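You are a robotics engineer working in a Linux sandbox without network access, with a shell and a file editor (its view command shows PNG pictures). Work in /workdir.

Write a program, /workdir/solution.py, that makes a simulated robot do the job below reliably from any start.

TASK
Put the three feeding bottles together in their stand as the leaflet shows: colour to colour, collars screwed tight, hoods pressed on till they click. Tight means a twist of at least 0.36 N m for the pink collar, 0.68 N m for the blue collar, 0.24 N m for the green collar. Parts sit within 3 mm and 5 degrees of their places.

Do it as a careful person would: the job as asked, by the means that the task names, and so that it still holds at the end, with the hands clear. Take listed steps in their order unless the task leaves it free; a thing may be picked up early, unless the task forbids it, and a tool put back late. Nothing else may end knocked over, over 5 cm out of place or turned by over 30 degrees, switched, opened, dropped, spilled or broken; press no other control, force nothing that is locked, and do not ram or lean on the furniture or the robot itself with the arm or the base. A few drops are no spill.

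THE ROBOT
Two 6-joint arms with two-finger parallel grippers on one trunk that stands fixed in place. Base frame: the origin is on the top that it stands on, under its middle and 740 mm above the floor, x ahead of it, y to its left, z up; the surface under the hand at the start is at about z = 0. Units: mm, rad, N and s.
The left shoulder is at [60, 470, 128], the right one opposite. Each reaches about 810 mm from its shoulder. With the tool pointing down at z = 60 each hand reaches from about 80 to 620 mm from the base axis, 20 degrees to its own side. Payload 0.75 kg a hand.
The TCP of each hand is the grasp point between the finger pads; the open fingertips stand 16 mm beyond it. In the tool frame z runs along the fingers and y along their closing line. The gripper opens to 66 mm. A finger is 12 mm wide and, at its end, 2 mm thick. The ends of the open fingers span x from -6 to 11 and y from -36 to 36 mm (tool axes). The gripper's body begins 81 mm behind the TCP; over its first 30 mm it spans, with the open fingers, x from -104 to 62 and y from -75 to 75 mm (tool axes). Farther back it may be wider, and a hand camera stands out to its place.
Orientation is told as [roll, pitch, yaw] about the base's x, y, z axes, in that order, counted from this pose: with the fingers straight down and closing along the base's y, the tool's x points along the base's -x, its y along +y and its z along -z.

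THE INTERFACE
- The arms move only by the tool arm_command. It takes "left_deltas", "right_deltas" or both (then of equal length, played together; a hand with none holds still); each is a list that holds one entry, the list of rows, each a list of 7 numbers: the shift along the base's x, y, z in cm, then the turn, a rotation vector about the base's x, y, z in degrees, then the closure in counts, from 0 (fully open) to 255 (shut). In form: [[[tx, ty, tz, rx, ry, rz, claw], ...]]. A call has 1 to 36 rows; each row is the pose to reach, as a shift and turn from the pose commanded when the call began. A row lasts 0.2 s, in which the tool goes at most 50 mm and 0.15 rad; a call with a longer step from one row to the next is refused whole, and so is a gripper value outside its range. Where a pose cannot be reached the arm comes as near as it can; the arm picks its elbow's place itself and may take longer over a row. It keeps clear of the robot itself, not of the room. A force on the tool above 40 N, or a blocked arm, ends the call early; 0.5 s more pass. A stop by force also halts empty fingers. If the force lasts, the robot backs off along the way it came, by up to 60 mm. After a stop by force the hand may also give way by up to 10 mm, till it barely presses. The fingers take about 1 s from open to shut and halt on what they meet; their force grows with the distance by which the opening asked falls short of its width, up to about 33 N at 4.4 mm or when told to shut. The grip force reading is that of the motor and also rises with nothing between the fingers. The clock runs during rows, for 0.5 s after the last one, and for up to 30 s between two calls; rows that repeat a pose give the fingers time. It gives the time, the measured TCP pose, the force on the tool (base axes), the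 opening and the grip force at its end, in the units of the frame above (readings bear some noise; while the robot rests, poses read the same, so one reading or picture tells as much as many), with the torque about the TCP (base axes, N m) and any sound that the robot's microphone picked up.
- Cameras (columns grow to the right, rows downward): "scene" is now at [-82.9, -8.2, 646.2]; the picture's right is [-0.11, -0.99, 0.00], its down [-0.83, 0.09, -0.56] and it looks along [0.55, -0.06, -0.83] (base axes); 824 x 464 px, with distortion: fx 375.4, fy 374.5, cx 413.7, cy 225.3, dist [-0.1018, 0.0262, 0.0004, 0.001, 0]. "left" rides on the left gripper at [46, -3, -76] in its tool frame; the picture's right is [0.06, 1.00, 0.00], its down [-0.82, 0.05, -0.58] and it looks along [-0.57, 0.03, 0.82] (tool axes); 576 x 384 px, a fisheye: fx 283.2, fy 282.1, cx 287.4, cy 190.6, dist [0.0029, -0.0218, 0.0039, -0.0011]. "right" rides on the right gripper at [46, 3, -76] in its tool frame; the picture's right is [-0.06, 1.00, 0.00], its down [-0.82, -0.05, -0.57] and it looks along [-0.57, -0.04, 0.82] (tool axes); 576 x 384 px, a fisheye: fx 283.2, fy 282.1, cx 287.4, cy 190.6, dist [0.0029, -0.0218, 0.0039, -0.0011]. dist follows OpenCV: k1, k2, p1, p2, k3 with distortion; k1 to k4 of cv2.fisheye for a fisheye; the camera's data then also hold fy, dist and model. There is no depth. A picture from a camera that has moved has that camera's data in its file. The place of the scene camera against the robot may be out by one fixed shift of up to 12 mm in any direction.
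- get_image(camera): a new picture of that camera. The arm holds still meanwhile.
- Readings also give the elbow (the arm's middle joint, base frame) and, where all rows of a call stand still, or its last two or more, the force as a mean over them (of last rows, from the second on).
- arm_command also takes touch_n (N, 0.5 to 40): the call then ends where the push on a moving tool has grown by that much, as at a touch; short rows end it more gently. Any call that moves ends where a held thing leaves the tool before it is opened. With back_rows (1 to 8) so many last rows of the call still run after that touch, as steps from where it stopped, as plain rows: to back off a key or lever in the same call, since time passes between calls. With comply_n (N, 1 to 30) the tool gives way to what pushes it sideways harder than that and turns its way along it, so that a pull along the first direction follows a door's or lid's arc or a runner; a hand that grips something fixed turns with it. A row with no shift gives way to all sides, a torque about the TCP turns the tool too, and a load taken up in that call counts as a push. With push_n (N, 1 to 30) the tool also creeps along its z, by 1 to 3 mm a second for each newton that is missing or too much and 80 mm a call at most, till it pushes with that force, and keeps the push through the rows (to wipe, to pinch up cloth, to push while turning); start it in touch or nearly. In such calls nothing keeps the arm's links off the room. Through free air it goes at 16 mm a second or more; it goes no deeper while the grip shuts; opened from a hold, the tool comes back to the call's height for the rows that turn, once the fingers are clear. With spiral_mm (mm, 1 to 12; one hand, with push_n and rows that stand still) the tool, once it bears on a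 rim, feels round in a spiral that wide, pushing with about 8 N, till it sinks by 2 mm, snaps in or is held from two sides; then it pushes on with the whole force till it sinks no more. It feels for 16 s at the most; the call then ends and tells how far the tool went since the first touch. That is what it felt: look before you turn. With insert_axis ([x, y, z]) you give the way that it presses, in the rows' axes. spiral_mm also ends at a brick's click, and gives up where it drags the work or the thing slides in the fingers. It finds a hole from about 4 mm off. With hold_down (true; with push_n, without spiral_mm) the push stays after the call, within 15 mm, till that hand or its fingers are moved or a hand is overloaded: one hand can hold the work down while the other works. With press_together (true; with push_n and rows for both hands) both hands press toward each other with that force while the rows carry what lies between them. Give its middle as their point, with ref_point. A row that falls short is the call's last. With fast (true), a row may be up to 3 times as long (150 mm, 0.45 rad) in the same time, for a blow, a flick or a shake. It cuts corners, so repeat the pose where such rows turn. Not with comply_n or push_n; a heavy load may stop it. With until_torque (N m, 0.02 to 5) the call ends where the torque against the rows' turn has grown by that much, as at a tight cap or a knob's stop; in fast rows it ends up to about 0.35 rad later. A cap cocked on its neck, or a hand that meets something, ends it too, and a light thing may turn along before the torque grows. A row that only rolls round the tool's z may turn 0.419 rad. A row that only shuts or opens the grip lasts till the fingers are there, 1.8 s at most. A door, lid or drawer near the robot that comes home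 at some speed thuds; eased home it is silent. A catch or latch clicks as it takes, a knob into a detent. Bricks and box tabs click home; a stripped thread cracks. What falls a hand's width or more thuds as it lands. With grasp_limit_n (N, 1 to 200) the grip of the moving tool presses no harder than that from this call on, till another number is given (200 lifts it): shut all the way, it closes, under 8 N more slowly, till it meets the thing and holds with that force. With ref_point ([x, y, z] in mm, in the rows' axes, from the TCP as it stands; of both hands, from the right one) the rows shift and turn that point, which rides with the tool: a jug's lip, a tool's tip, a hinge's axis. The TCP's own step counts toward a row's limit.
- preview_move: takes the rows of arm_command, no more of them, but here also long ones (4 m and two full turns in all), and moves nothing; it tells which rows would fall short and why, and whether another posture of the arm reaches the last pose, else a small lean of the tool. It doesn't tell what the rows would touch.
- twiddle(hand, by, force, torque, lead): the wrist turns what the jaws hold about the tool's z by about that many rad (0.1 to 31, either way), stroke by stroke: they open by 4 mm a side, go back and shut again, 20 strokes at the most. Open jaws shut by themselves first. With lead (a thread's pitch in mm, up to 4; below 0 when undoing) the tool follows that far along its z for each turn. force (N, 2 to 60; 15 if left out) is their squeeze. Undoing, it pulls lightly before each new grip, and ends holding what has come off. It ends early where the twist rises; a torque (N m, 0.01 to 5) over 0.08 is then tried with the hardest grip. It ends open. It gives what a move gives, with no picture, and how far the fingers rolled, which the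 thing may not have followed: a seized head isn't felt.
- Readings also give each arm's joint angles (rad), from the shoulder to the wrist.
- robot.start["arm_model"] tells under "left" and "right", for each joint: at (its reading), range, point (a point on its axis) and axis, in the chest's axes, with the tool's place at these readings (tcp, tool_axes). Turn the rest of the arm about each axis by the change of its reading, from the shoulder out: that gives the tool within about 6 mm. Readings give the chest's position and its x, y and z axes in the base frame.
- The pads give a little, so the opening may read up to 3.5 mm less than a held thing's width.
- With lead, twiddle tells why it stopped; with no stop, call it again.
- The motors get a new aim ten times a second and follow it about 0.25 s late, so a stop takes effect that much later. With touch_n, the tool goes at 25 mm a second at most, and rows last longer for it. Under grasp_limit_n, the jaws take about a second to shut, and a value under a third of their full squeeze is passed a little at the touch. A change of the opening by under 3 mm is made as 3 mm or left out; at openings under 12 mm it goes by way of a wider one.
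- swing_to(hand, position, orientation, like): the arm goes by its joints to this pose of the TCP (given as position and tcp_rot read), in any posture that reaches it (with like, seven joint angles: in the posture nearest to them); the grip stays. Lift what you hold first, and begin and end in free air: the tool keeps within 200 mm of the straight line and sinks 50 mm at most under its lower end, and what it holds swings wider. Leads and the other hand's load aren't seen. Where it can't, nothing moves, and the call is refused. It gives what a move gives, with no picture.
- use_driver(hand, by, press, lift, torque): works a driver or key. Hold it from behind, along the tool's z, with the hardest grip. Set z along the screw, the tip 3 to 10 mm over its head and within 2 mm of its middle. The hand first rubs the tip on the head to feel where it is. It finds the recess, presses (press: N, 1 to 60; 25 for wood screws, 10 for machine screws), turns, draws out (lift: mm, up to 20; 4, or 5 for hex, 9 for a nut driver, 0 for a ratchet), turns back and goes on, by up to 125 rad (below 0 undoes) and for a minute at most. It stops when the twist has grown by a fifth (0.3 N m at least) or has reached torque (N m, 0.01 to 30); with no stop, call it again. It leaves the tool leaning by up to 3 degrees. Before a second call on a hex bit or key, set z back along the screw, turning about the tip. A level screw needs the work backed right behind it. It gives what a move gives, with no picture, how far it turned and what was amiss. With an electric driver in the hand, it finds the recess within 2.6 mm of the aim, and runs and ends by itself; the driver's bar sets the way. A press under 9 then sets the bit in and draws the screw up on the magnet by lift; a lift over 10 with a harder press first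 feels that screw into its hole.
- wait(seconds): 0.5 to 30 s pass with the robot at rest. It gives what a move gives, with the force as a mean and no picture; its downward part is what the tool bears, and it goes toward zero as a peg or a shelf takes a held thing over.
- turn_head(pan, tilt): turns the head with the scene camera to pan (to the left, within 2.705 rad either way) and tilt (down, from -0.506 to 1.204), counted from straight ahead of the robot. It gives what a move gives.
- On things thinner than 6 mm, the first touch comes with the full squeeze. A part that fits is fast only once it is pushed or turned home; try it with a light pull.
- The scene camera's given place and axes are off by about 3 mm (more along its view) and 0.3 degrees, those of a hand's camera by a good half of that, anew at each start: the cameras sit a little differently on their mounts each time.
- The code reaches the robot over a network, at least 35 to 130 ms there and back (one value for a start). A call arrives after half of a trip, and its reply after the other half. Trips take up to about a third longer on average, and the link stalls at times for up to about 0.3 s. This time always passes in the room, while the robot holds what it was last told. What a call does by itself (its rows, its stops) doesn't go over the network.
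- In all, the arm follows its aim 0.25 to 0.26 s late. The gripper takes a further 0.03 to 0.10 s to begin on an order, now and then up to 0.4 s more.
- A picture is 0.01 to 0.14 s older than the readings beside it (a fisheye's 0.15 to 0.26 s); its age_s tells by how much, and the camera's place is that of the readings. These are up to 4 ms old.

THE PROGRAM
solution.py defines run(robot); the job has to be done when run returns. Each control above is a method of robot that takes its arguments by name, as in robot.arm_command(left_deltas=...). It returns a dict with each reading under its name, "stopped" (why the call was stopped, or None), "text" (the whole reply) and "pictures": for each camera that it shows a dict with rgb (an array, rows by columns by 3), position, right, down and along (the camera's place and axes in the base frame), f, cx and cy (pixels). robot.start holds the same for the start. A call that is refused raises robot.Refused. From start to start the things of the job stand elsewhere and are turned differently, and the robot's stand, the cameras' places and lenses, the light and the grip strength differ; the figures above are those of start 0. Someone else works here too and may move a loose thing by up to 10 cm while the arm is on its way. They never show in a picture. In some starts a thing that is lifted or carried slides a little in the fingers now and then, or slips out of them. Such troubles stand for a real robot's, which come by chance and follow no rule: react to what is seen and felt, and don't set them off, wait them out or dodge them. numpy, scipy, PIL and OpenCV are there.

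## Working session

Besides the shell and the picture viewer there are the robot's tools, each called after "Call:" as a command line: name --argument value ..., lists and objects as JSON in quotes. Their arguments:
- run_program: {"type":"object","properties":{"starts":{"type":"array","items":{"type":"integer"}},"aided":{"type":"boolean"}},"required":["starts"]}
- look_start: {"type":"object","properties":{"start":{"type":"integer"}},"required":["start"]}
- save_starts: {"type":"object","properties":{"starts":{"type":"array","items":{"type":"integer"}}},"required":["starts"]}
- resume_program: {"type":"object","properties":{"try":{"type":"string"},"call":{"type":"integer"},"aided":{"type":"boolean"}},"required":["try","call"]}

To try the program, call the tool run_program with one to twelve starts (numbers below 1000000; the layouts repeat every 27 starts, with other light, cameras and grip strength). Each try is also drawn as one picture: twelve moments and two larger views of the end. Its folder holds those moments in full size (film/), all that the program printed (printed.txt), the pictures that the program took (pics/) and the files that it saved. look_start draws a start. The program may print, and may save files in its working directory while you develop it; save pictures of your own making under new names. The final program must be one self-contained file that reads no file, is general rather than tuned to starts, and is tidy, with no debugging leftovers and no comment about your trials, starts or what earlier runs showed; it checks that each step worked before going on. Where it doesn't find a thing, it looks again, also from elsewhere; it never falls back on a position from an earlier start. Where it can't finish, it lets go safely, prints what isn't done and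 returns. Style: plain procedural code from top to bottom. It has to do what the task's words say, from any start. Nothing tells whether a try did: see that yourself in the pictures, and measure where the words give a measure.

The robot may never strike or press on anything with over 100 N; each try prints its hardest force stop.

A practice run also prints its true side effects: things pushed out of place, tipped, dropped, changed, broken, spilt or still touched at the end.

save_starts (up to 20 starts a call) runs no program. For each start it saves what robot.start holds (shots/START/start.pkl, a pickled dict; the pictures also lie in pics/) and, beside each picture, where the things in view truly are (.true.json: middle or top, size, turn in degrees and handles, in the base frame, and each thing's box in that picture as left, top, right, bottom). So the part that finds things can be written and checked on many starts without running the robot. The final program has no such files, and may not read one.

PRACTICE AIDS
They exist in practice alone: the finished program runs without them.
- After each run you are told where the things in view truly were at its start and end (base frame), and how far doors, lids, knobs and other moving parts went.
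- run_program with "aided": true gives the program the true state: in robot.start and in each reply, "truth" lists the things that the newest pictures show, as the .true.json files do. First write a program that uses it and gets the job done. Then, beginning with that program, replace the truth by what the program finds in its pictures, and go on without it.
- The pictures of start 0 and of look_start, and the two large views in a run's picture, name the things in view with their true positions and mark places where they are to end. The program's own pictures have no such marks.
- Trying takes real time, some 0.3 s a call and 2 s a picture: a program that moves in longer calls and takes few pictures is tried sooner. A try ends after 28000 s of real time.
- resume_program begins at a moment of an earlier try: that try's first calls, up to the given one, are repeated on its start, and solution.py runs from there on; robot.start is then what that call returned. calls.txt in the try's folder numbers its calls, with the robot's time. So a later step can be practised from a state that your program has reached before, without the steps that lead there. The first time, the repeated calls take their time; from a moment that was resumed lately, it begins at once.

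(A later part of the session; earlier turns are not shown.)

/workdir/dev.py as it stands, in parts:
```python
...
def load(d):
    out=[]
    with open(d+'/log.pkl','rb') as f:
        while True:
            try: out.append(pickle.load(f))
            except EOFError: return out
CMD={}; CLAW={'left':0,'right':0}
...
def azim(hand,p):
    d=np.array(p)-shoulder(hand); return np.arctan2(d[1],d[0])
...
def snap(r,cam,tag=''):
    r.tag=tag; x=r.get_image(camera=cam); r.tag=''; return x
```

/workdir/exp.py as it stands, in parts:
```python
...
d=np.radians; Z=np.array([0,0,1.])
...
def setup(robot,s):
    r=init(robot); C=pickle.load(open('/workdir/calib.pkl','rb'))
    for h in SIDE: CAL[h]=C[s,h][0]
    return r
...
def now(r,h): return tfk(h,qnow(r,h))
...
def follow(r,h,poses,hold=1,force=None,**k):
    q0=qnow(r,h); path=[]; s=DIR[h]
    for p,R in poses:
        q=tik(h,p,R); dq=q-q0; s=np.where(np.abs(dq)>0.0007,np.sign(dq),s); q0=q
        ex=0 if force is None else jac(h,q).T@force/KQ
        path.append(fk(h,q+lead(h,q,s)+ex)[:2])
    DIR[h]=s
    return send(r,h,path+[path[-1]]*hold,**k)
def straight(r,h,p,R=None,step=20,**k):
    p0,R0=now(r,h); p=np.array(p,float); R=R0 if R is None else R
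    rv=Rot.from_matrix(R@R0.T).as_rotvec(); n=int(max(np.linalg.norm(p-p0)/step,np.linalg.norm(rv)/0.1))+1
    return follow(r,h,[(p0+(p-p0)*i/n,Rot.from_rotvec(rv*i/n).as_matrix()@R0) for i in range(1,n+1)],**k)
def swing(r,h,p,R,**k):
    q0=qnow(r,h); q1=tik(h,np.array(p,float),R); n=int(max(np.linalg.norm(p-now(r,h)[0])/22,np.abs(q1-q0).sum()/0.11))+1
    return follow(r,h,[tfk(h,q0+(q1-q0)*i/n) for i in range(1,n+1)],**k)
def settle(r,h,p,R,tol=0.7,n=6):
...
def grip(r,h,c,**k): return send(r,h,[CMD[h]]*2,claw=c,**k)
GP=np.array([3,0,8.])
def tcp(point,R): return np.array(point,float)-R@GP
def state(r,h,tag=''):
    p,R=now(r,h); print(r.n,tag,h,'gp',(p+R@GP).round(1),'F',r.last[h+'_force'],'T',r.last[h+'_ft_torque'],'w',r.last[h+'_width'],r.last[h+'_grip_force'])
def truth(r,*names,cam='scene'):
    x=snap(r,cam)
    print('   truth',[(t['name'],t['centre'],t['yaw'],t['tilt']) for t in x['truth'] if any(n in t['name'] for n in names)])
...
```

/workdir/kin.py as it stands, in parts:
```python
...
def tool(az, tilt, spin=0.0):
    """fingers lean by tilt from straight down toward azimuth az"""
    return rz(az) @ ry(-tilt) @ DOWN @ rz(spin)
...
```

Call:
run_program --starts '[12]' --aided true

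```text
start 12: the program ran to its end; ended at 131 s after 90 calls; force stops 0; side effects: fb collar blue is still touched; picture: runs/009_start12/film.png
truly, at the start (base frame, mm): bottle stand middle [467.0, -20.0, 24.0], turned 90.0 degrees; pink feeding bottle middle [412.0, 270.0, 71.0], turned 90.0 degrees; latex teat middle [602.0, -260.0, 31.0], turned 90.0 degrees; blue feeding bottle middle [459.0, -322.0, 71.0], turned -14.0 degrees; latex teat middle [353.0, -148.0, 31.0], turned -114.0 degrees; green feeding bottle middle [425.0, -233.0, 71.0], turned 117.0 degrees; latex teat middle [545.0, 208.0, 31.0], turned 37.0 degrees; pink collar middle [622.0, 21.0, 20.0], turned -108.0 degrees; pink hood middle [559.0, -327.0, 32.0], turned -10.0 degrees; blue collar middle [638.0, 298.0, 20.0], turned 123.0 degrees; blue hood middle [490.0, 288.0, 32.0], turned 69.0 degrees; green collar middle [633.0, -84.0, 20.0], turned 28.0 degrees; green hood middle [360.0, 109.0, 32.0], turned 77.0 degrees; bottle leaflet middle [203.0, 2.0, 133.0], turned 91.0 degrees; bottle mat middle [502.0, -20.0, 4.0], turned 90.0 degrees; orange t-shirt middle [313.0, 508.0, 32.0], its own corners (two of the hem, then the upper outer ends) [[317.0, 429.0, 1.0], [309.0, 501.0, 1.0], [411.0, 557.0, 1.0], [236.0, 453.0, 1.0]], the middle of its top edge [336.0, 592.0, 5.0], 20% lying open
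truly, at the end (base frame, mm): bottle stand middle [467.0, -20.0, 24.0], turned 90.0 degrees; pink feeding bottle middle [412.0, 270.0, 71.0], turned 90.0 degrees; latex teat middle [602.0, -260.0, 31.0], turned 90.0 degrees; blue feeding bottle middle [468.0, -21.0, 80.0], turned 13.0 degrees; latex teat middle [468.0, -22.0, 160.0], turned -103.0 degrees; green feeding bottle middle [425.0, -233.0, 71.0], turned 117.0 degrees; latex teat middle [545.0, 208.0, 31.0], turned 37.0 degrees; pink collar middle [622.0, 21.0, 20.0], turned -108.0 degrees; pink hood middle [559.0, -327.0, 32.0], turned -10.0 degrees; blue collar middle [468.0, -22.0, 147.0], turned 89.0 degrees; blue hood middle [490.0, 288.0, 32.0], turned 69.0 degrees; green collar middle [633.0, -84.0, 20.0], turned 28.0 degrees; green hood middle [360.0, 109.0, 32.0], turned 77.0 degrees; bottle mat middle [502.0, -20.0, 4.0], turned 90.0 degrees; bottle leaflet middle [203.0, 2.0, 133.0], turned 91.0 degrees
 ('blue feeding bottle', [468.0, -20.0, 81.0], 14.0, 0)]
   settle [1.4, 0.7]
42 gripped right gp [ 354.2 -147.8   27.3] F [-1.5, -1.2, 0.8] T [-0.01, 0.01, -0.04] w 23.8 8.5
44 lifted right gp [ 338.3 -155.2  218.5] F [0.4, -1.2, -2.5] T [0.09, -0.08, -0.05] w 22.7 9.9
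   settle [2.4, 2.0, 1.3, 0.9, 2.4, 1.6, 1.0]
   truth [('latex teat', [602.0, -260.0, 31.0], 90.0, 0), ('latex teat', [466.0, -20.0, 174.0], -89.0, 0), ('latex teat', [545.0, 208.0, 31.0], 37.0, 0)]
55 down 21 right gp [467.  -19.1 164.6] F [7.2, 6.6, 2.1] T [-0.07, 0.03, 0.03] w 22.7 9.8
56 down 17 right gp [468.3 -19.3 161.7] F [7.9, 7.5, 2.7] T [-0.04, 0.04, 0.01] w 22.7 9.6
57 down 14 right gp [468.2 -18.9 156.1] F [8.7, 8.8, 2.9] T [-0.13, -0.01, 0.03] w 22.7 9.8
58 down 11 right gp [467.1 -19.2 156.1] F [1.4, 0.1, 0.3] T [-0.06, -0.05, 0.09] w 22.7 9.7
   truth [('latex teat', [602.0, -260.0, 31.0], 90.0, 0), ('blue feeding bottle', [467.0, -20.0, 81.0], 14.0, 1), ('latex teat', [467.0, -19.0, 160.0], -89.0, 1), ('latex teat', [545.0, 208.0, 31.0], 37.0, 0)]
   truth [('latex teat', [602.0, -260.0, 31.0], 90.0, 0), ('blue feeding bottle', [468.0, -20.0, 81.0], 14.0, 0), ('latex teat', [468.0, -19.0, 160.0], -89.0, 0), ('latex teat', [545.0, 208.0, 31.0], 37.0, 0)]
   settle [0.6]
68 gripped left gp [639.4 296.5  19.4] F [-6.3, 2.3, 2.1] T [0.02, 0.01, -0.07] w 54.3 32.8
70 lifted left gp [616.7 301.6 219.8] F [2.5, -0.6, -2.5] T [-0.01, -0.01, 0.01] w 54.3 33.5
   settle [1.9, 2.3, 3.5, 5.0, 3.1, 1.2, 3.9]
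   truth [('blue collar', [466.0, -18.0, 203.0], 89.0, 0)]
   settle [2.3, 0.2]
   truth [('blue collar', [466.0, -19.0, 169.0], 89.0, 0)]
84 down 18 left gp [467.5 -20.4 162.1] F [6.8, -8.5, 2.6] T [0.06, 0.08, -0.05] w 54.3 32.6
85 down 12 left gp [467.4 -20.5 153.2] F [7.2, -9.0, 1.4] T [0.09, 0.0, -0.07] w 54.3 33.1
86 down 8 left gp [467.  -20.4 149.9] F [7.8, -8.5, 1.2] T [0.07, 0.02, -0.05] w 54.3 33.0
87 down 4 left gp [466.5 -20.1 145.9] F [-2.3, 3.2, 0.8] T [-0.11, -0.07, 0.06] w 54.3 32.9
88 down 0 left gp [467.3 -21.7 145.7] F [3.2, -3.3, 8.8] T [0.08, 0.32, -0.03] w 54.3 32.7
89 down -3 left gp [468.2 -22.  145.9] F [3.0, -3.9, 8.1] T [0.22, 0.21, 0.07] w 54.3 33.1
   truth [('bottle stand', [467.0, -20.0, 24.0], 90.0, 0), ('latex teat', [602.0, -260.0, 31.0], 90.0, 0), ('blue feeding bottle', [468.0, -21.0, 80.0], 13.0, 0), ('latex teat', [468.0, -22.0, 160.0], -103.0, 0), ('latex teat', [545.0, 208.0, 31.0], 37.0, 0), ('blue collar', [468.0, -22.0, 147.0], 89.0, 0)]
```

```bash
cd /workdir; cat $(ls -d runs/* | tail -1)/printed.txt | sed 's/  */ /g; s/\.0\b//g' | cut -c1-260
```

```text
 settle [3.4, 1.3, 2, 1.5, 1.2, 0.9, 2.4]
13 gripped right gp [ 460.2 -322.1 98.2] F [2.8, 2, -0.4] T [0.01, 0.07, -0.02] w 52.1 32.9
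15 lifted right gp [ 443. -327.2 218.2] F [-0.5, -0.1, -3.9] T [0.01, -0.08, -0.01] w 52.1 33.1
 settle [1.5, 4.9, 5.2, 1.8, 2.4, 0.8, 0.7]
 truth [('blue feeding bottle', [466, -20, 107], 14, 0)]
27 down 22 right gp [467.4 -19.8 126.4] F [0.1, -2.3, 1.4] T [0.02, -0.03, 0.04] w 52.1 33.4
28 down 16 right gp [468. -19.1 122.9] F [6.6, 7.1, 0.7] T [-0.06, 0.08, 0.01] w 52.1 32.6
29 down 10 right gp [467.5 -20. 114.8] F [7.2, 7.5, 1.4] T [-0.06, 0.04, 0.01] w 52.1 32.6
30 down 4 right gp [466.9 -20.1 107.8] F [4.5, 5.7, 0.1] T [-0.07, -0.06, 0.07] w 52.1 33.5
31 down 0 right gp [467.7 -19.6 107.8] F [-2.3, -1.2, 4.2] T [0.1, 0.12, 0.07] w 52.1 32.8
32 down -3 right gp [467.7 -19.1 107.6] F [1.2, 0.9, 7.8] T [-0.23, 0.33, 0.01] w 52.1 32.5
 truth [('bottle stand', [467, -20, 24], 90, 0), ('blue feeding bottle', [467, -19, 81], 14, 0)]
 truth [('bottle stand', [467, -20, 24], 90, 0), ('blue feeding bottle', [468, -20, 81], 14, 0)]
 settle [1.4, 0.7]
42 gripped right gp [ 354.2 -147.8 27.3] F [-1.5, -1.2, 0.8] T [-0.01, 0.01, -0.04] w 23.8 8.5
44 lifted right gp [ 338.3 -155.2 218.5] F [0.4, -1.2, -2.5] T [0.09, -0.08, -0.05] w 22.7 9.9
 settle [2.4, 2, 1.3, 0.9, 2.4, 1.6, 1]
 truth [('latex teat', [602, -260, 31], 90, 0), ('latex teat', [466, -20, 174], -89, 0), ('latex teat', [545, 208, 31], 37, 0)]
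55 down 21 right gp [467. -19.1 164.6] F [7.2, 6.6, 2.1] T [-0.07, 0.03, 0.03] w 22.7 9.8
56 down 17 right gp [468.3 -19.3 161.7] F [7.9, 7.5, 2.7] T [-0.04, 0.04, 0.01] w 22.7 9.6
57 down 14 right gp [468.2 -18.9 156.1] F [8.7, 8.8, 2.9] T [-0.13, -0.01, 0.03] w 22.7 9.8
58 down 11 right gp [467.1 -19.2 156.1] F [1.4, 0.1, 0.3] T [-0.06, -0.05, 0.09] w 22.7 9.7
 truth [('latex teat', [602, -260, 31], 90, 0), ('blue feeding bottle', [467, -20, 81], 14, 1), ('latex teat', [467, -19, 160], -89, 1), ('latex teat', [545, 208, 31], 37, 0)]
 truth [('latex teat', [602, -260, 31], 90, 0), ('blue feeding bottle', [468, -20, 81], 14, 0), ('latex teat', [468, -19, 160], -89, 0), ('latex teat', [545, 208, 31], 37, 0)]
 settle [0.6]
68 gripped left gp [639.4 296.5 19.4] F [-6.3, 2.3, 2.1] T [0.02, 0.01, -0.07] w 54.3 32.8
70 lifted left gp [616.7 301.6 219.8] F [2.5, -0.6, -2.5] T [-0.01, -0.01, 0.01] w 54.3 33.5
 settle [1.9, 2.3, 3.5, 5, 3.1, 1.2, 3.9]
 truth [('blue collar', [466, -18, 203], 89, 0)]
 settle [2.3, 0.2]
 truth [('blue collar', [466, -19, 169], 89, 0)]
84 down 18 left gp [467.5 -20.4 162.1] F [6.8, -8.5, 2.6] T [0.06, 0.08, -0.05] w 54.3 32.6
85 down 12 left gp [467.4 -20.5 153.2] F [7.2, -9, 1.4] T [0.09, 0, -0.07] w 54.3 33.1
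86 down 8 left gp [467. -20.4 149.9] F [7.8, -8.5, 1.2] T [0.07, 0.02, -0.05] w 54.3 33
87 down 4 left gp [466.5 -20.1 145.9] F [-2.3, 3.2, 0.8] T [-0.11, -0.07, 0.06] w 54.3 32.9
88 down 0 left gp [467.3 -21.7 145.7] F [3.2, -3.3, 8.8] T [0.08, 0.32, -0.03] w 54.3 32.7
89 down -3 left gp [468.2 -22. 145.9] F [3, -3.9, 8.1] T [0.22, 0.21, 0.07] w 54.3 33.1
 truth [('bottle stand', [467, -20, 24], 90, 0), ('latex teat', [602, -260, 31], 90, 0), ('blue feeding bottle', [468, -21, 80], 13, 0), ('latex teat', [468, -22, 160], -103, 0), ('latex teat', [545, 208, 31], 37, 0), ('blue collar', [468, -22, 147], 89, 0)]
```

```bash
cd /workdir; cp solution.py exp1.py; cat >> exp.py <<'EOF'
def quiet():
    sys.stdout=open('out.txt','w',buffering=1)
def resume(robot,s,f):
    r=setup(robot,s); c,di,cl,n=pickle.load(open('/workdir/'+f,'rb')); CMD.update(c); DIR.update(di); CLAW.update(cl); r.n=n; return r
def keep(r,f): pickle.dump((CMD,DIR,CLAW,r.n),open('/workdir/'+f,'wb'))
import sys
EOF
cat > last.sh <<'EOF'
cat $(ls -d /workdir/runs/* | tail -1)/out.txt | sed 's/  */ /g; s/\.0\b//g; s/feeding //g; s/latex //g; s/'"'"'//g' | cut -c1-${1:-260}
EOF
cat > solution.py <<'EOF'
import sys; sys.path.insert(0,'/workdir')
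from exp import *
def run(robot):
    quiet()
    r=resume(robot,12,'st1.pkl')
    h='left'; c=np.array([467.5,-20.5,145.5]); az=azim(h,c)
    def at(a,dz=0):
        R=tool(az+d(a),d(30)); return tcp(c+[0,0,dz],R),R
    a0=0
    for k in range(5):
        for a in np.arange(a0-10,-31,-20):
            follow(r,h,[at(x) for x in np.linspace(a+(10 if a==-10 and k==0 or a==a0-10 else 20),a,5)[1:]],force=np.array([0,0,-3,0,0,0.])*1e-3); state(r,h,'turn %d'%a)
        truth(r,'blue feed','blue collar','stand',cam=h)
        c[2]=(now(r,h)[0]+now(r,h)[1]@GP)[2]
        grip(r,h,0); follow(r,h,[at(x) for x in np.linspace(-30,40,13)[1:]]); a0=40; settle(r,h,*at(40),tol=1.5,n=2)
        grip(r,h,255)
    snap(r,'scene')
EOF
```

```text
(no output)
```

Call:
resume_program --try "runs/009_start12" --call 90 --aided true

```text
start 12: the program ran to its end; ended at 197 s after 44 calls; force stops 0; side effects: fb collar blue is still touched; picture: runs/010_start12/film.png
truly, at the start (base frame, mm): bottle stand middle [467.0, -20.0, 24.0], turned 90.0 degrees; pink feeding bottle middle [412.0, 270.0, 71.0], turned 90.0 degrees; latex teat middle [602.0, -260.0, 31.0], turned 90.0 degrees; blue feeding bottle middle [459.0, -322.0, 71.0], turned -14.0 degrees; latex teat middle [353.0, -148.0, 31.0], turned -114.0 degrees; green feeding bottle middle [425.0, -233.0, 71.0], turned 117.0 degrees; latex teat middle [545.0, 208.0, 31.0], turned 37.0 degrees; pink collar middle [622.0, 21.0, 20.0], turned -108.0 degrees; pink hood middle [559.0, -327.0, 32.0], turned -10.0 degrees; blue collar middle [638.0, 298.0, 20.0], turned 123.0 degrees; blue hood middle [490.0, 288.0, 32.0], turned 69.0 degrees; green collar middle [633.0, -84.0, 20.0], turned 28.0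 degrees; green hood middle [360.0, 109.0, 32.0], turned 77.0 degrees; bottle leaflet middle [203.0, 2.0, 133.0], turned 91.0 degrees; bottle mat middle [502.0, -20.0, 4.0], turned 90.0 degrees; orange t-shirt middle [313.0, 508.0, 32.0], its own corners (two of the hem, then the upper outer ends) [[317.0, 429.0, 1.0], [309.0, 501.0, 1.0], [411.0, 557.0, 1.0], [236.0, 453.0, 1.0]], the middle of its top edge [336.0, 592.0, 5.0], 20% lying open
truly, at the end (base frame, mm): bottle stand middle [467.0, -20.0, 24.0], turned 90.0 degrees; pink feeding bottle middle [412.0, 270.0, 71.0], turned 90.0 degrees; latex teat middle [602.0, -260.0, 31.0], turned 90.0 degrees; blue feeding bottle middle [465.0, -19.0, 81.0], turned 135.0 degrees; latex teat middle [465.0, -19.0, 160.0], turned 20.0 degrees; green feeding bottle middle [425.0, -233.0, 71.0], turned 117.0 degrees; latex teat middle [545.0, 208.0, 31.0], turned 37.0 degrees; pink collar middle [622.0, 21.0, 20.0], turned -108.0 degrees; pink hood middle [559.0, -327.0, 32.0], turned -10.0 degrees; blue collar middle [465.0, -19.0, 146.0], turned 141.0 degrees; blue hood middle [490.0, 288.0, 32.0], turned 69.0 degrees; green collar middle [633.0, -84.0, 20.0], turned 28.0 degrees; green hood middle [360.0, 109.0, 32.0], turned 77.0 degrees; bottle mat middle [502.0, -20.0, 4.0], turned 90.0 degrees; bottle leaflet middle [203.0, 2.0, 133.0], turned 91.0 degrees
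```

```bash
cd /workdir; sh last.sh
```

```text
91 turn -10 left gp [467.2 -19.5 146. ] F [-4.8, 5.8, 2] T [-0.24, -0.13, 0.1] w 54.3 32.9
92 turn -30 left gp [466.8 -20.9 146.1] F [-6.1, 5.5, 3.2] T [-0.25, -0.01, 0.16] w 54.3 33
 truth [(bottle stand, [467, -20, 24], 90, 0), (blue bottle, [467, -20, 81], -17, 0), (blue collar, [467, -20, 147], 59, 0)]
 settle [2.7, 0.7]
98 turn 30 left gp [467.2 -20.3 145.6] F [6, -8.9, 4.8] T [0.23, -0.04, 0.12] w 54.3 32.9
99 turn 10 left gp [466.6 -20.7 145.5] F [5.3, -7.4, 4] T [0.2, -0.02, 0.08] w 54.3 33
100 turn -10 left gp [466.5 -19.9 145.5] F [-5, 5.3, 1.9] T [-0.11, -0.14, 0.06] w 54.3 32.9
101 turn -30 left gp [465.7 -20.8 145.4] F [-6.9, 5.9, 1.5] T [-0.13, -0.04, 0.09] w 54.3 33
 truth [(bottle stand, [467, -20, 24], 90, 0), (blue bottle, [466, -20, 80], -87, 0), (blue collar, [466, -20, 147], -11, 0)]
 settle [2.5, 2.3, 11.8]
108 turn 30 left gp [468.4 -20. 155.7] F [3.9, -5.5, 9.5] T [0.4, 0.01, 0.15] w 54.3 33.1
109 turn 10 left gp [467.2 -21.7 155.6] F [4.6, -5.6, 7.2] T [0.2, 0.02, 0.09] w 54.3 32.1
110 turn -10 left gp [465.8 -22.5 155.4] F [-3.6, 4.6, 6.6] T [-0.21, 0.01, 0.1] w 54.3 32.6
111 turn -30 left gp [465.3 -22.9 155.7] F [-5.5, 5, 8.5] T [-0.09, 0.29, 0.14] w 54.3 32.7
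 truth [(bottle stand, [467, -20, 24], 90, 0), (blue bottle, [466, -22, 81], -94, 1), (blue collar, [465, -22, 146], -80, 1)]
 settle [5.1, 5.1, 2.9]
118 turn 30 left gp [467.9 -18.3 153.8] F [7, -9.3, 4.5] T [0.26, -0.03, 0.11] w 54.3 32.8
119 turn 10 left gp [468.1 -18.8 153.8] F [5.6, -8.6, 4.1] T [0.2, -0.01, 0.11] w 54.3 33
120 turn -10 left gp [467.9 -18.8 153.4] F [-5.9, 5.7, 1] T [-0.06, -0.22, 0.11] w 54.3 32.6
121 turn -30 left gp [468.4 -18.8 153.3] F [-6.5, 6.3, 1.7] T [0.05, -0.15, 0.12] w 54.3 32.8
 truth [(bottle stand, [467, -20, 24], 90, 0), (blue bottle, [468, -18, 81], -160, 1), (blue collar, [468, -18, 147], -150, 1)]
 settle [1.4]
126 turn 30 left gp [468.6 -19.9 150. ] F [6.9, -9.1, 4.2] T [0.12, -0.08, 0.12] w 54.3 32.6
127 turn 10 left gp [466.9 -19.7 150. ] F [7.1, -9.1, 3.8] T [0.11, -0.02, 0.11] w 54.3 33.3
128 turn -10 left gp [466.5 -20.8 150.1] F [-6.6, 6.7, 1.2] T [0.03, 0.02, 0.07] w 54.3 33.5
129 turn -30 left gp [465.9 -21.1 150.1] F [-7.7, 5.9, 1.3] T [-0.05, -0.01, 0.16] w 54.3 33.4
 truth [(bottle stand, [467, -20, 24], 90, 0), (blue bottle, [465, -19, 81], 134, 0), (blue collar, [465, -19, 146], 140, 0)]
 settle [1]
```

```bash
cd /workdir
ls; ls runs
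```

```text
__pycache__
cal.pkl
cal.py
calib.pkl
camlib.py
dev.py
errfit.py
exp.py
exp1.py
kin.py
last.sh
layouts.txt
mkcal.py
pics
poses.pkl
prof.py
runs
shots
show.py
solution.py
st1.pkl
start0
t1.py
t2.py
v
vis.py
003_start0
004_start12
005_start21
006_start12
006_start20
006_start39
007_start12
008_start20
009_start12
010_start12
```

```bash
cd /workdir; cat > solution.py <<'EOF'
import sys; sys.path.insert(0,'/workdir')
from exp import *
def run(robot):
    quiet()
    r=resume(robot,12,'st1.pkl')
    h='left'; c=np.array([467.3,-20.3,145.5]); az=azim(h,c)
    g='right'; G=np.array([467.3,-20.3,72]); Rg=tool(d(38),d(78))
    straight(r,h,tcp(c,now(r,h)[1]))
    swing(r,g,tcp(G,Rg)-Rg[:,2]*90+[0,0,190],Rg,claw=0); straight(r,g,tcp(G,Rg)-Rg[:,2]*70,Rg); settle(r,g,tcp(G,Rg)-Rg[:,2]*70,Rg,tol=1.5,n=2)
    straight(r,g,tcp(G,Rg),Rg,step=10); settle(r,g,tcp(G,Rg),Rg,tol=1.2,n=3); grip(r,g,255); state(r,g,'hold'); snap(r,g); snap(r,'scene')
    def at(a,dz=0):
        R=tool(az+d(a),d(30)); return tcp(c+[0,0,dz],R),R
    a0=0; done=False
    for k in range(14):
        for a in np.arange(a0-17.5,-36,-17.5):
            follow(r,h,[at(x) for x in np.linspace(a+17.5,a,5)[1:]],force=np.array([0,0,-4,0,0,0.])*1e-3)
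            print(r.n,a,'z %.1f'%(now(r,h)[0]+now(r,h)[1]@GP)[2],'Fz',r.last['left_force'][2],'Tz',r.last['left_ft_torque'][2],r.last['right_ft_torque'][2],end=' | ')
            if r.last['left_ft_torque'][2]>0.3: done=True; break
        x=snap(r,h); print('\n     ',[(t['centre'][2],t['yaw'],t['tilt']) for t in x['truth'] if t['name'] in('blue collar','blue feeding bottle')])
        if done: break
        c[2]=[t['centre'][2] for t in x['truth'] if t['name']=='blue collar'][0]-1
        grip(r,h,0); follow(r,h,[at(x) for x in np.linspace(-35,35,13)[1:]]); a0=35
        grip(r,h,255)
    print(a,c); keep(r,'st2.pkl'); snap(r,'scene')
EOF
```

```text
(no output)
```

Call:
resume_program --try "runs/009_start12" --call 90 --aided true

```text
start 12: the program ran to its end; ended at 292 s after 98 calls; force stops 0; side effects: fb bottle blue is still touched; fb collar blue is still touched; picture: runs/011_start12/film.png
truly, at the start (base frame, mm): bottle stand middle [467.0, -20.0, 24.0], turned 90.0 degrees; pink feeding bottle middle [412.0, 270.0, 71.0], turned 90.0 degrees; latex teat middle [602.0, -260.0, 31.0], turned 90.0 degrees; blue feeding bottle middle [459.0, -322.0, 71.0], turned -14.0 degrees; latex teat middle [353.0, -148.0, 31.0], turned -114.0 degrees; green feeding bottle middle [425.0, -233.0, 71.0], turned 117.0 degrees; latex teat middle [545.0, 208.0, 31.0], turned 37.0 degrees; pink collar middle [622.0, 21.0, 20.0], turned -108.0 degrees; pink hood middle [559.0, -327.0, 32.0], turned -10.0 degrees; blue collar middle [638.0, 298.0, 20.0], turned 123.0 degrees; blue hood middle [490.0, 288.0, 32.0], turned 69.0 degrees; green collar middle [633.0, -84.0, 20.0], turned 28.0 degrees; green hood middle [360.0, 109.0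, 32.0], turned 77.0 degrees; bottle leaflet middle [203.0, 2.0, 133.0], turned 91.0 degrees; bottle mat middle [502.0, -20.0, 4.0], turned 90.0 degrees; orange t-shirt middle [313.0, 508.0, 32.0], its own corners (two of the hem, then the upper outer ends) [[317.0, 429.0, 1.0], [309.0, 501.0, 1.0], [411.0, 557.0, 1.0], [236.0, 453.0, 1.0]], the middle of its top edge [336.0, 592.0, 5.0], 20% lying open
truly, at the end (base frame, mm): bottle stand middle [471.0, -18.0, 24.0], turned 90.0 degrees; pink feeding bottle middle [412.0, 270.0, 71.0], turned 90.0 degrees; latex teat middle [602.0, -260.0, 31.0], turned 90.0 degrees; blue feeding bottle middle [472.0, -18.0, 81.0], turned 10.0 degrees; latex teat middle [472.0, -17.0, 160.0], turned -106.0 degrees; green feeding bottle middle [425.0, -233.0, 71.0], turned 117.0 degrees; latex teat middle [545.0, 208.0, 31.0], turned 37.0 degrees; pink collar middle [622.0, 21.0, 20.0], turned -108.0 degrees; pink hood middle [559.0, -327.0, 32.0], turned -10.0 degrees; blue collar middle [473.0, -17.0, 141.0], turned 53.0 degrees; blue hood middle [490.0, 288.0, 32.0], turned 69.0 degrees; green collar middle [633.0, -84.0, 20.0], turned 28.0 degrees; green hood middle [360.0, 109.0, 32.0], turned 77.0 degrees; bottle mat middle [502.0, -20.0, 4.0], turned 90.0 degrees; bottle leaflet middle [200.0, 2.0, 133.0], turned 90.0 degrees
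```

```bash
cd /workdir; sh last.sh
```

```text
 settle [0.9]
 settle [2.6, 0.4]
97 hold right gp [466.8 -18.9 72.2] F [-3, -2.9, 1.9] T [-0.05, 0.13, 0.05] w 52.9 32.7
100 -17.5 z 145.6 Fz 4.5 Tz 0.13 -0.07 | 101 -35 z 145.6 Fz 9.3 Tz 0.07 -0.04 | 
 [(81, 13, 0), (147, 55, 0)]
106 17.5 z 143.2 Fz 4.5 Tz 0.12 -0.08 | 107 0 z 143.1 Fz 3.2 Tz 0.15 -0.13 | 108 -17.5 z 143.2 Fz 3.6 Tz 0.12 0.04 | 109 -35 z 142.9 Fz 3.8 Tz 0.14 -0.03 | 
 [(80, 12, 0), (146, -15, 0)]
114 17.5 z 142.3 Fz 5.5 Tz 0.12 -0.06 | 115 0 z 142.5 Fz 3.9 Tz 0.16 -0.04 | 116 -17.5 z 142.1 Fz 3 Tz 0.12 -0.09 | 117 -35 z 141.9 Fz 2.7 Tz 0.18 0.02 | 
 [(80, 12, 0), (145, -86, 0)]
122 17.5 z 141.5 Fz 5.7 Tz 0.12 -0.05 | 123 0 z 141.3 Fz 2.8 Tz 0.16 -0.11 | 124 -17.5 z 141.4 Fz 3.5 Tz 0.11 -0.09 | 125 -35 z 141.3 Fz 3.4 Tz 0.09 0.02 | 
 [(80, 12, 0), (145, -158, 0)]
130 17.5 z 141.2 Fz 4.9 Tz 0.11 -0.06 | 131 0 z 141.1 Fz 4.1 Tz 0.13 -0.11 | 132 -17.5 z 140.9 Fz 1.5 Tz 0.13 -0.04 | 133 -35 z 140.9 Fz 3.4 Tz 0.14 -0.04 | 
 [(81, 12, 0), (144, 132, 0)]
138 17.5 z 140.7 Fz 5 Tz 0.11 -0.07 | 139 0 z 140.6 Fz 4 Tz 0.13 -0.1 | 140 -17.5 z 140.4 Fz 3.3 Tz 0.14 -0.06 | 141 -35 z 140.2 Fz 2.2 Tz 0.14 -0.04 | 
 [(81, 12, 0), (144, 60, 0)]
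146 17.5 z 140.8 Fz 5.4 Tz 0.17 -0.02 | 147 0 z 140.6 Fz 1.1 Tz 0.09 -0.12 | 148 -17.5 z 140.3 Fz 2.4 Tz 0.11 -0.09 | 149 -35 z 140.3 Fz 3.1 Tz 0.17 -0.07 | 
 [(80, 11, 0), (143, -9, 0)]
154 17.5 z 139.7 Fz 4 Tz 0.16 -0.09 | 155 0 z 139.7 Fz 3.9 Tz 0.15 -0.09 | 156 -17.5 z 139.8 Fz 3.1 Tz 0.14 -0.13 | 157 -35 z 139.5 Fz 3.4 Tz 0.12 -0.02 | 
 [(80, 11, 0), (143, -79, 0)]
162 17.5 z 140.2 Fz 5.5 Tz 0.12 -0.1 | 163 0 z 140.1 Fz 4.9 Tz 0.1 -0.08 | 164 -17.5 z 140.1 Fz 3.8 Tz 0.11 -0.04 | 165 -35 z 140.2 Fz 3.2 Tz 0.2 0 | 
 [(80, 11, 0), (142, -149, 0)]
170 17.5 z 139.7 Fz 4.8 Tz 0.13 -0.02 | 171 0 z 139.6 Fz 5 Tz 0.16 -0.09 | 172 -17.5 z 139.5 Fz 2.7 Tz 0.11 0.01 | 173 -35 z 139.4 Fz 4 Tz 0.16 -0.07 | 
 [(81, 11, 0), (141, 141, 0)]
178 17.5 z 139.1 Fz 3.1 Tz 0.16 -0.11 | 179 0 z 138.7 Fz 4.5 Tz 0.12 -0.13 | 180 -17.5 z 139 Fz 2.2 Tz 0.13 -0.04 | 181 -35 z 138.6 Fz 3.2 Tz 0.14 -0.06 | 
 [(81, 11, 0), (141, 70, 0)]
186 17.5 z 138.9 Fz 4.2 Tz 0.34 -0.19 | 
 [(81, 10, 1), (141, 53, 1)]
17.5 [467.3 -20.3 140. ]
```

```bash
cd /workdir; ls; wc -l *.py
```

```text
__pycache__
cal.pkl
cal.py
calib.pkl
camlib.py
dev.py
errfit.py
exp.py
exp1.py
kin.py
last.sh
layouts.txt
mkcal.py
pics
poses.pkl
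prof.py
runs
shots
show.py
solution.py
st1.pkl
st2.pkl
start0
t1.py
t2.py
v
vis.py
   61 cal.py
   31 camlib.py
   67 dev.py
   38 errfit.py
   63 exp.py
   37 exp1.py
   44 kin.py
   19 mkcal.py
   58 prof.py
   17 show.py
   24 solution.py
   24 t1.py
   28 t2.py
  113 vis.py
  624 total
```

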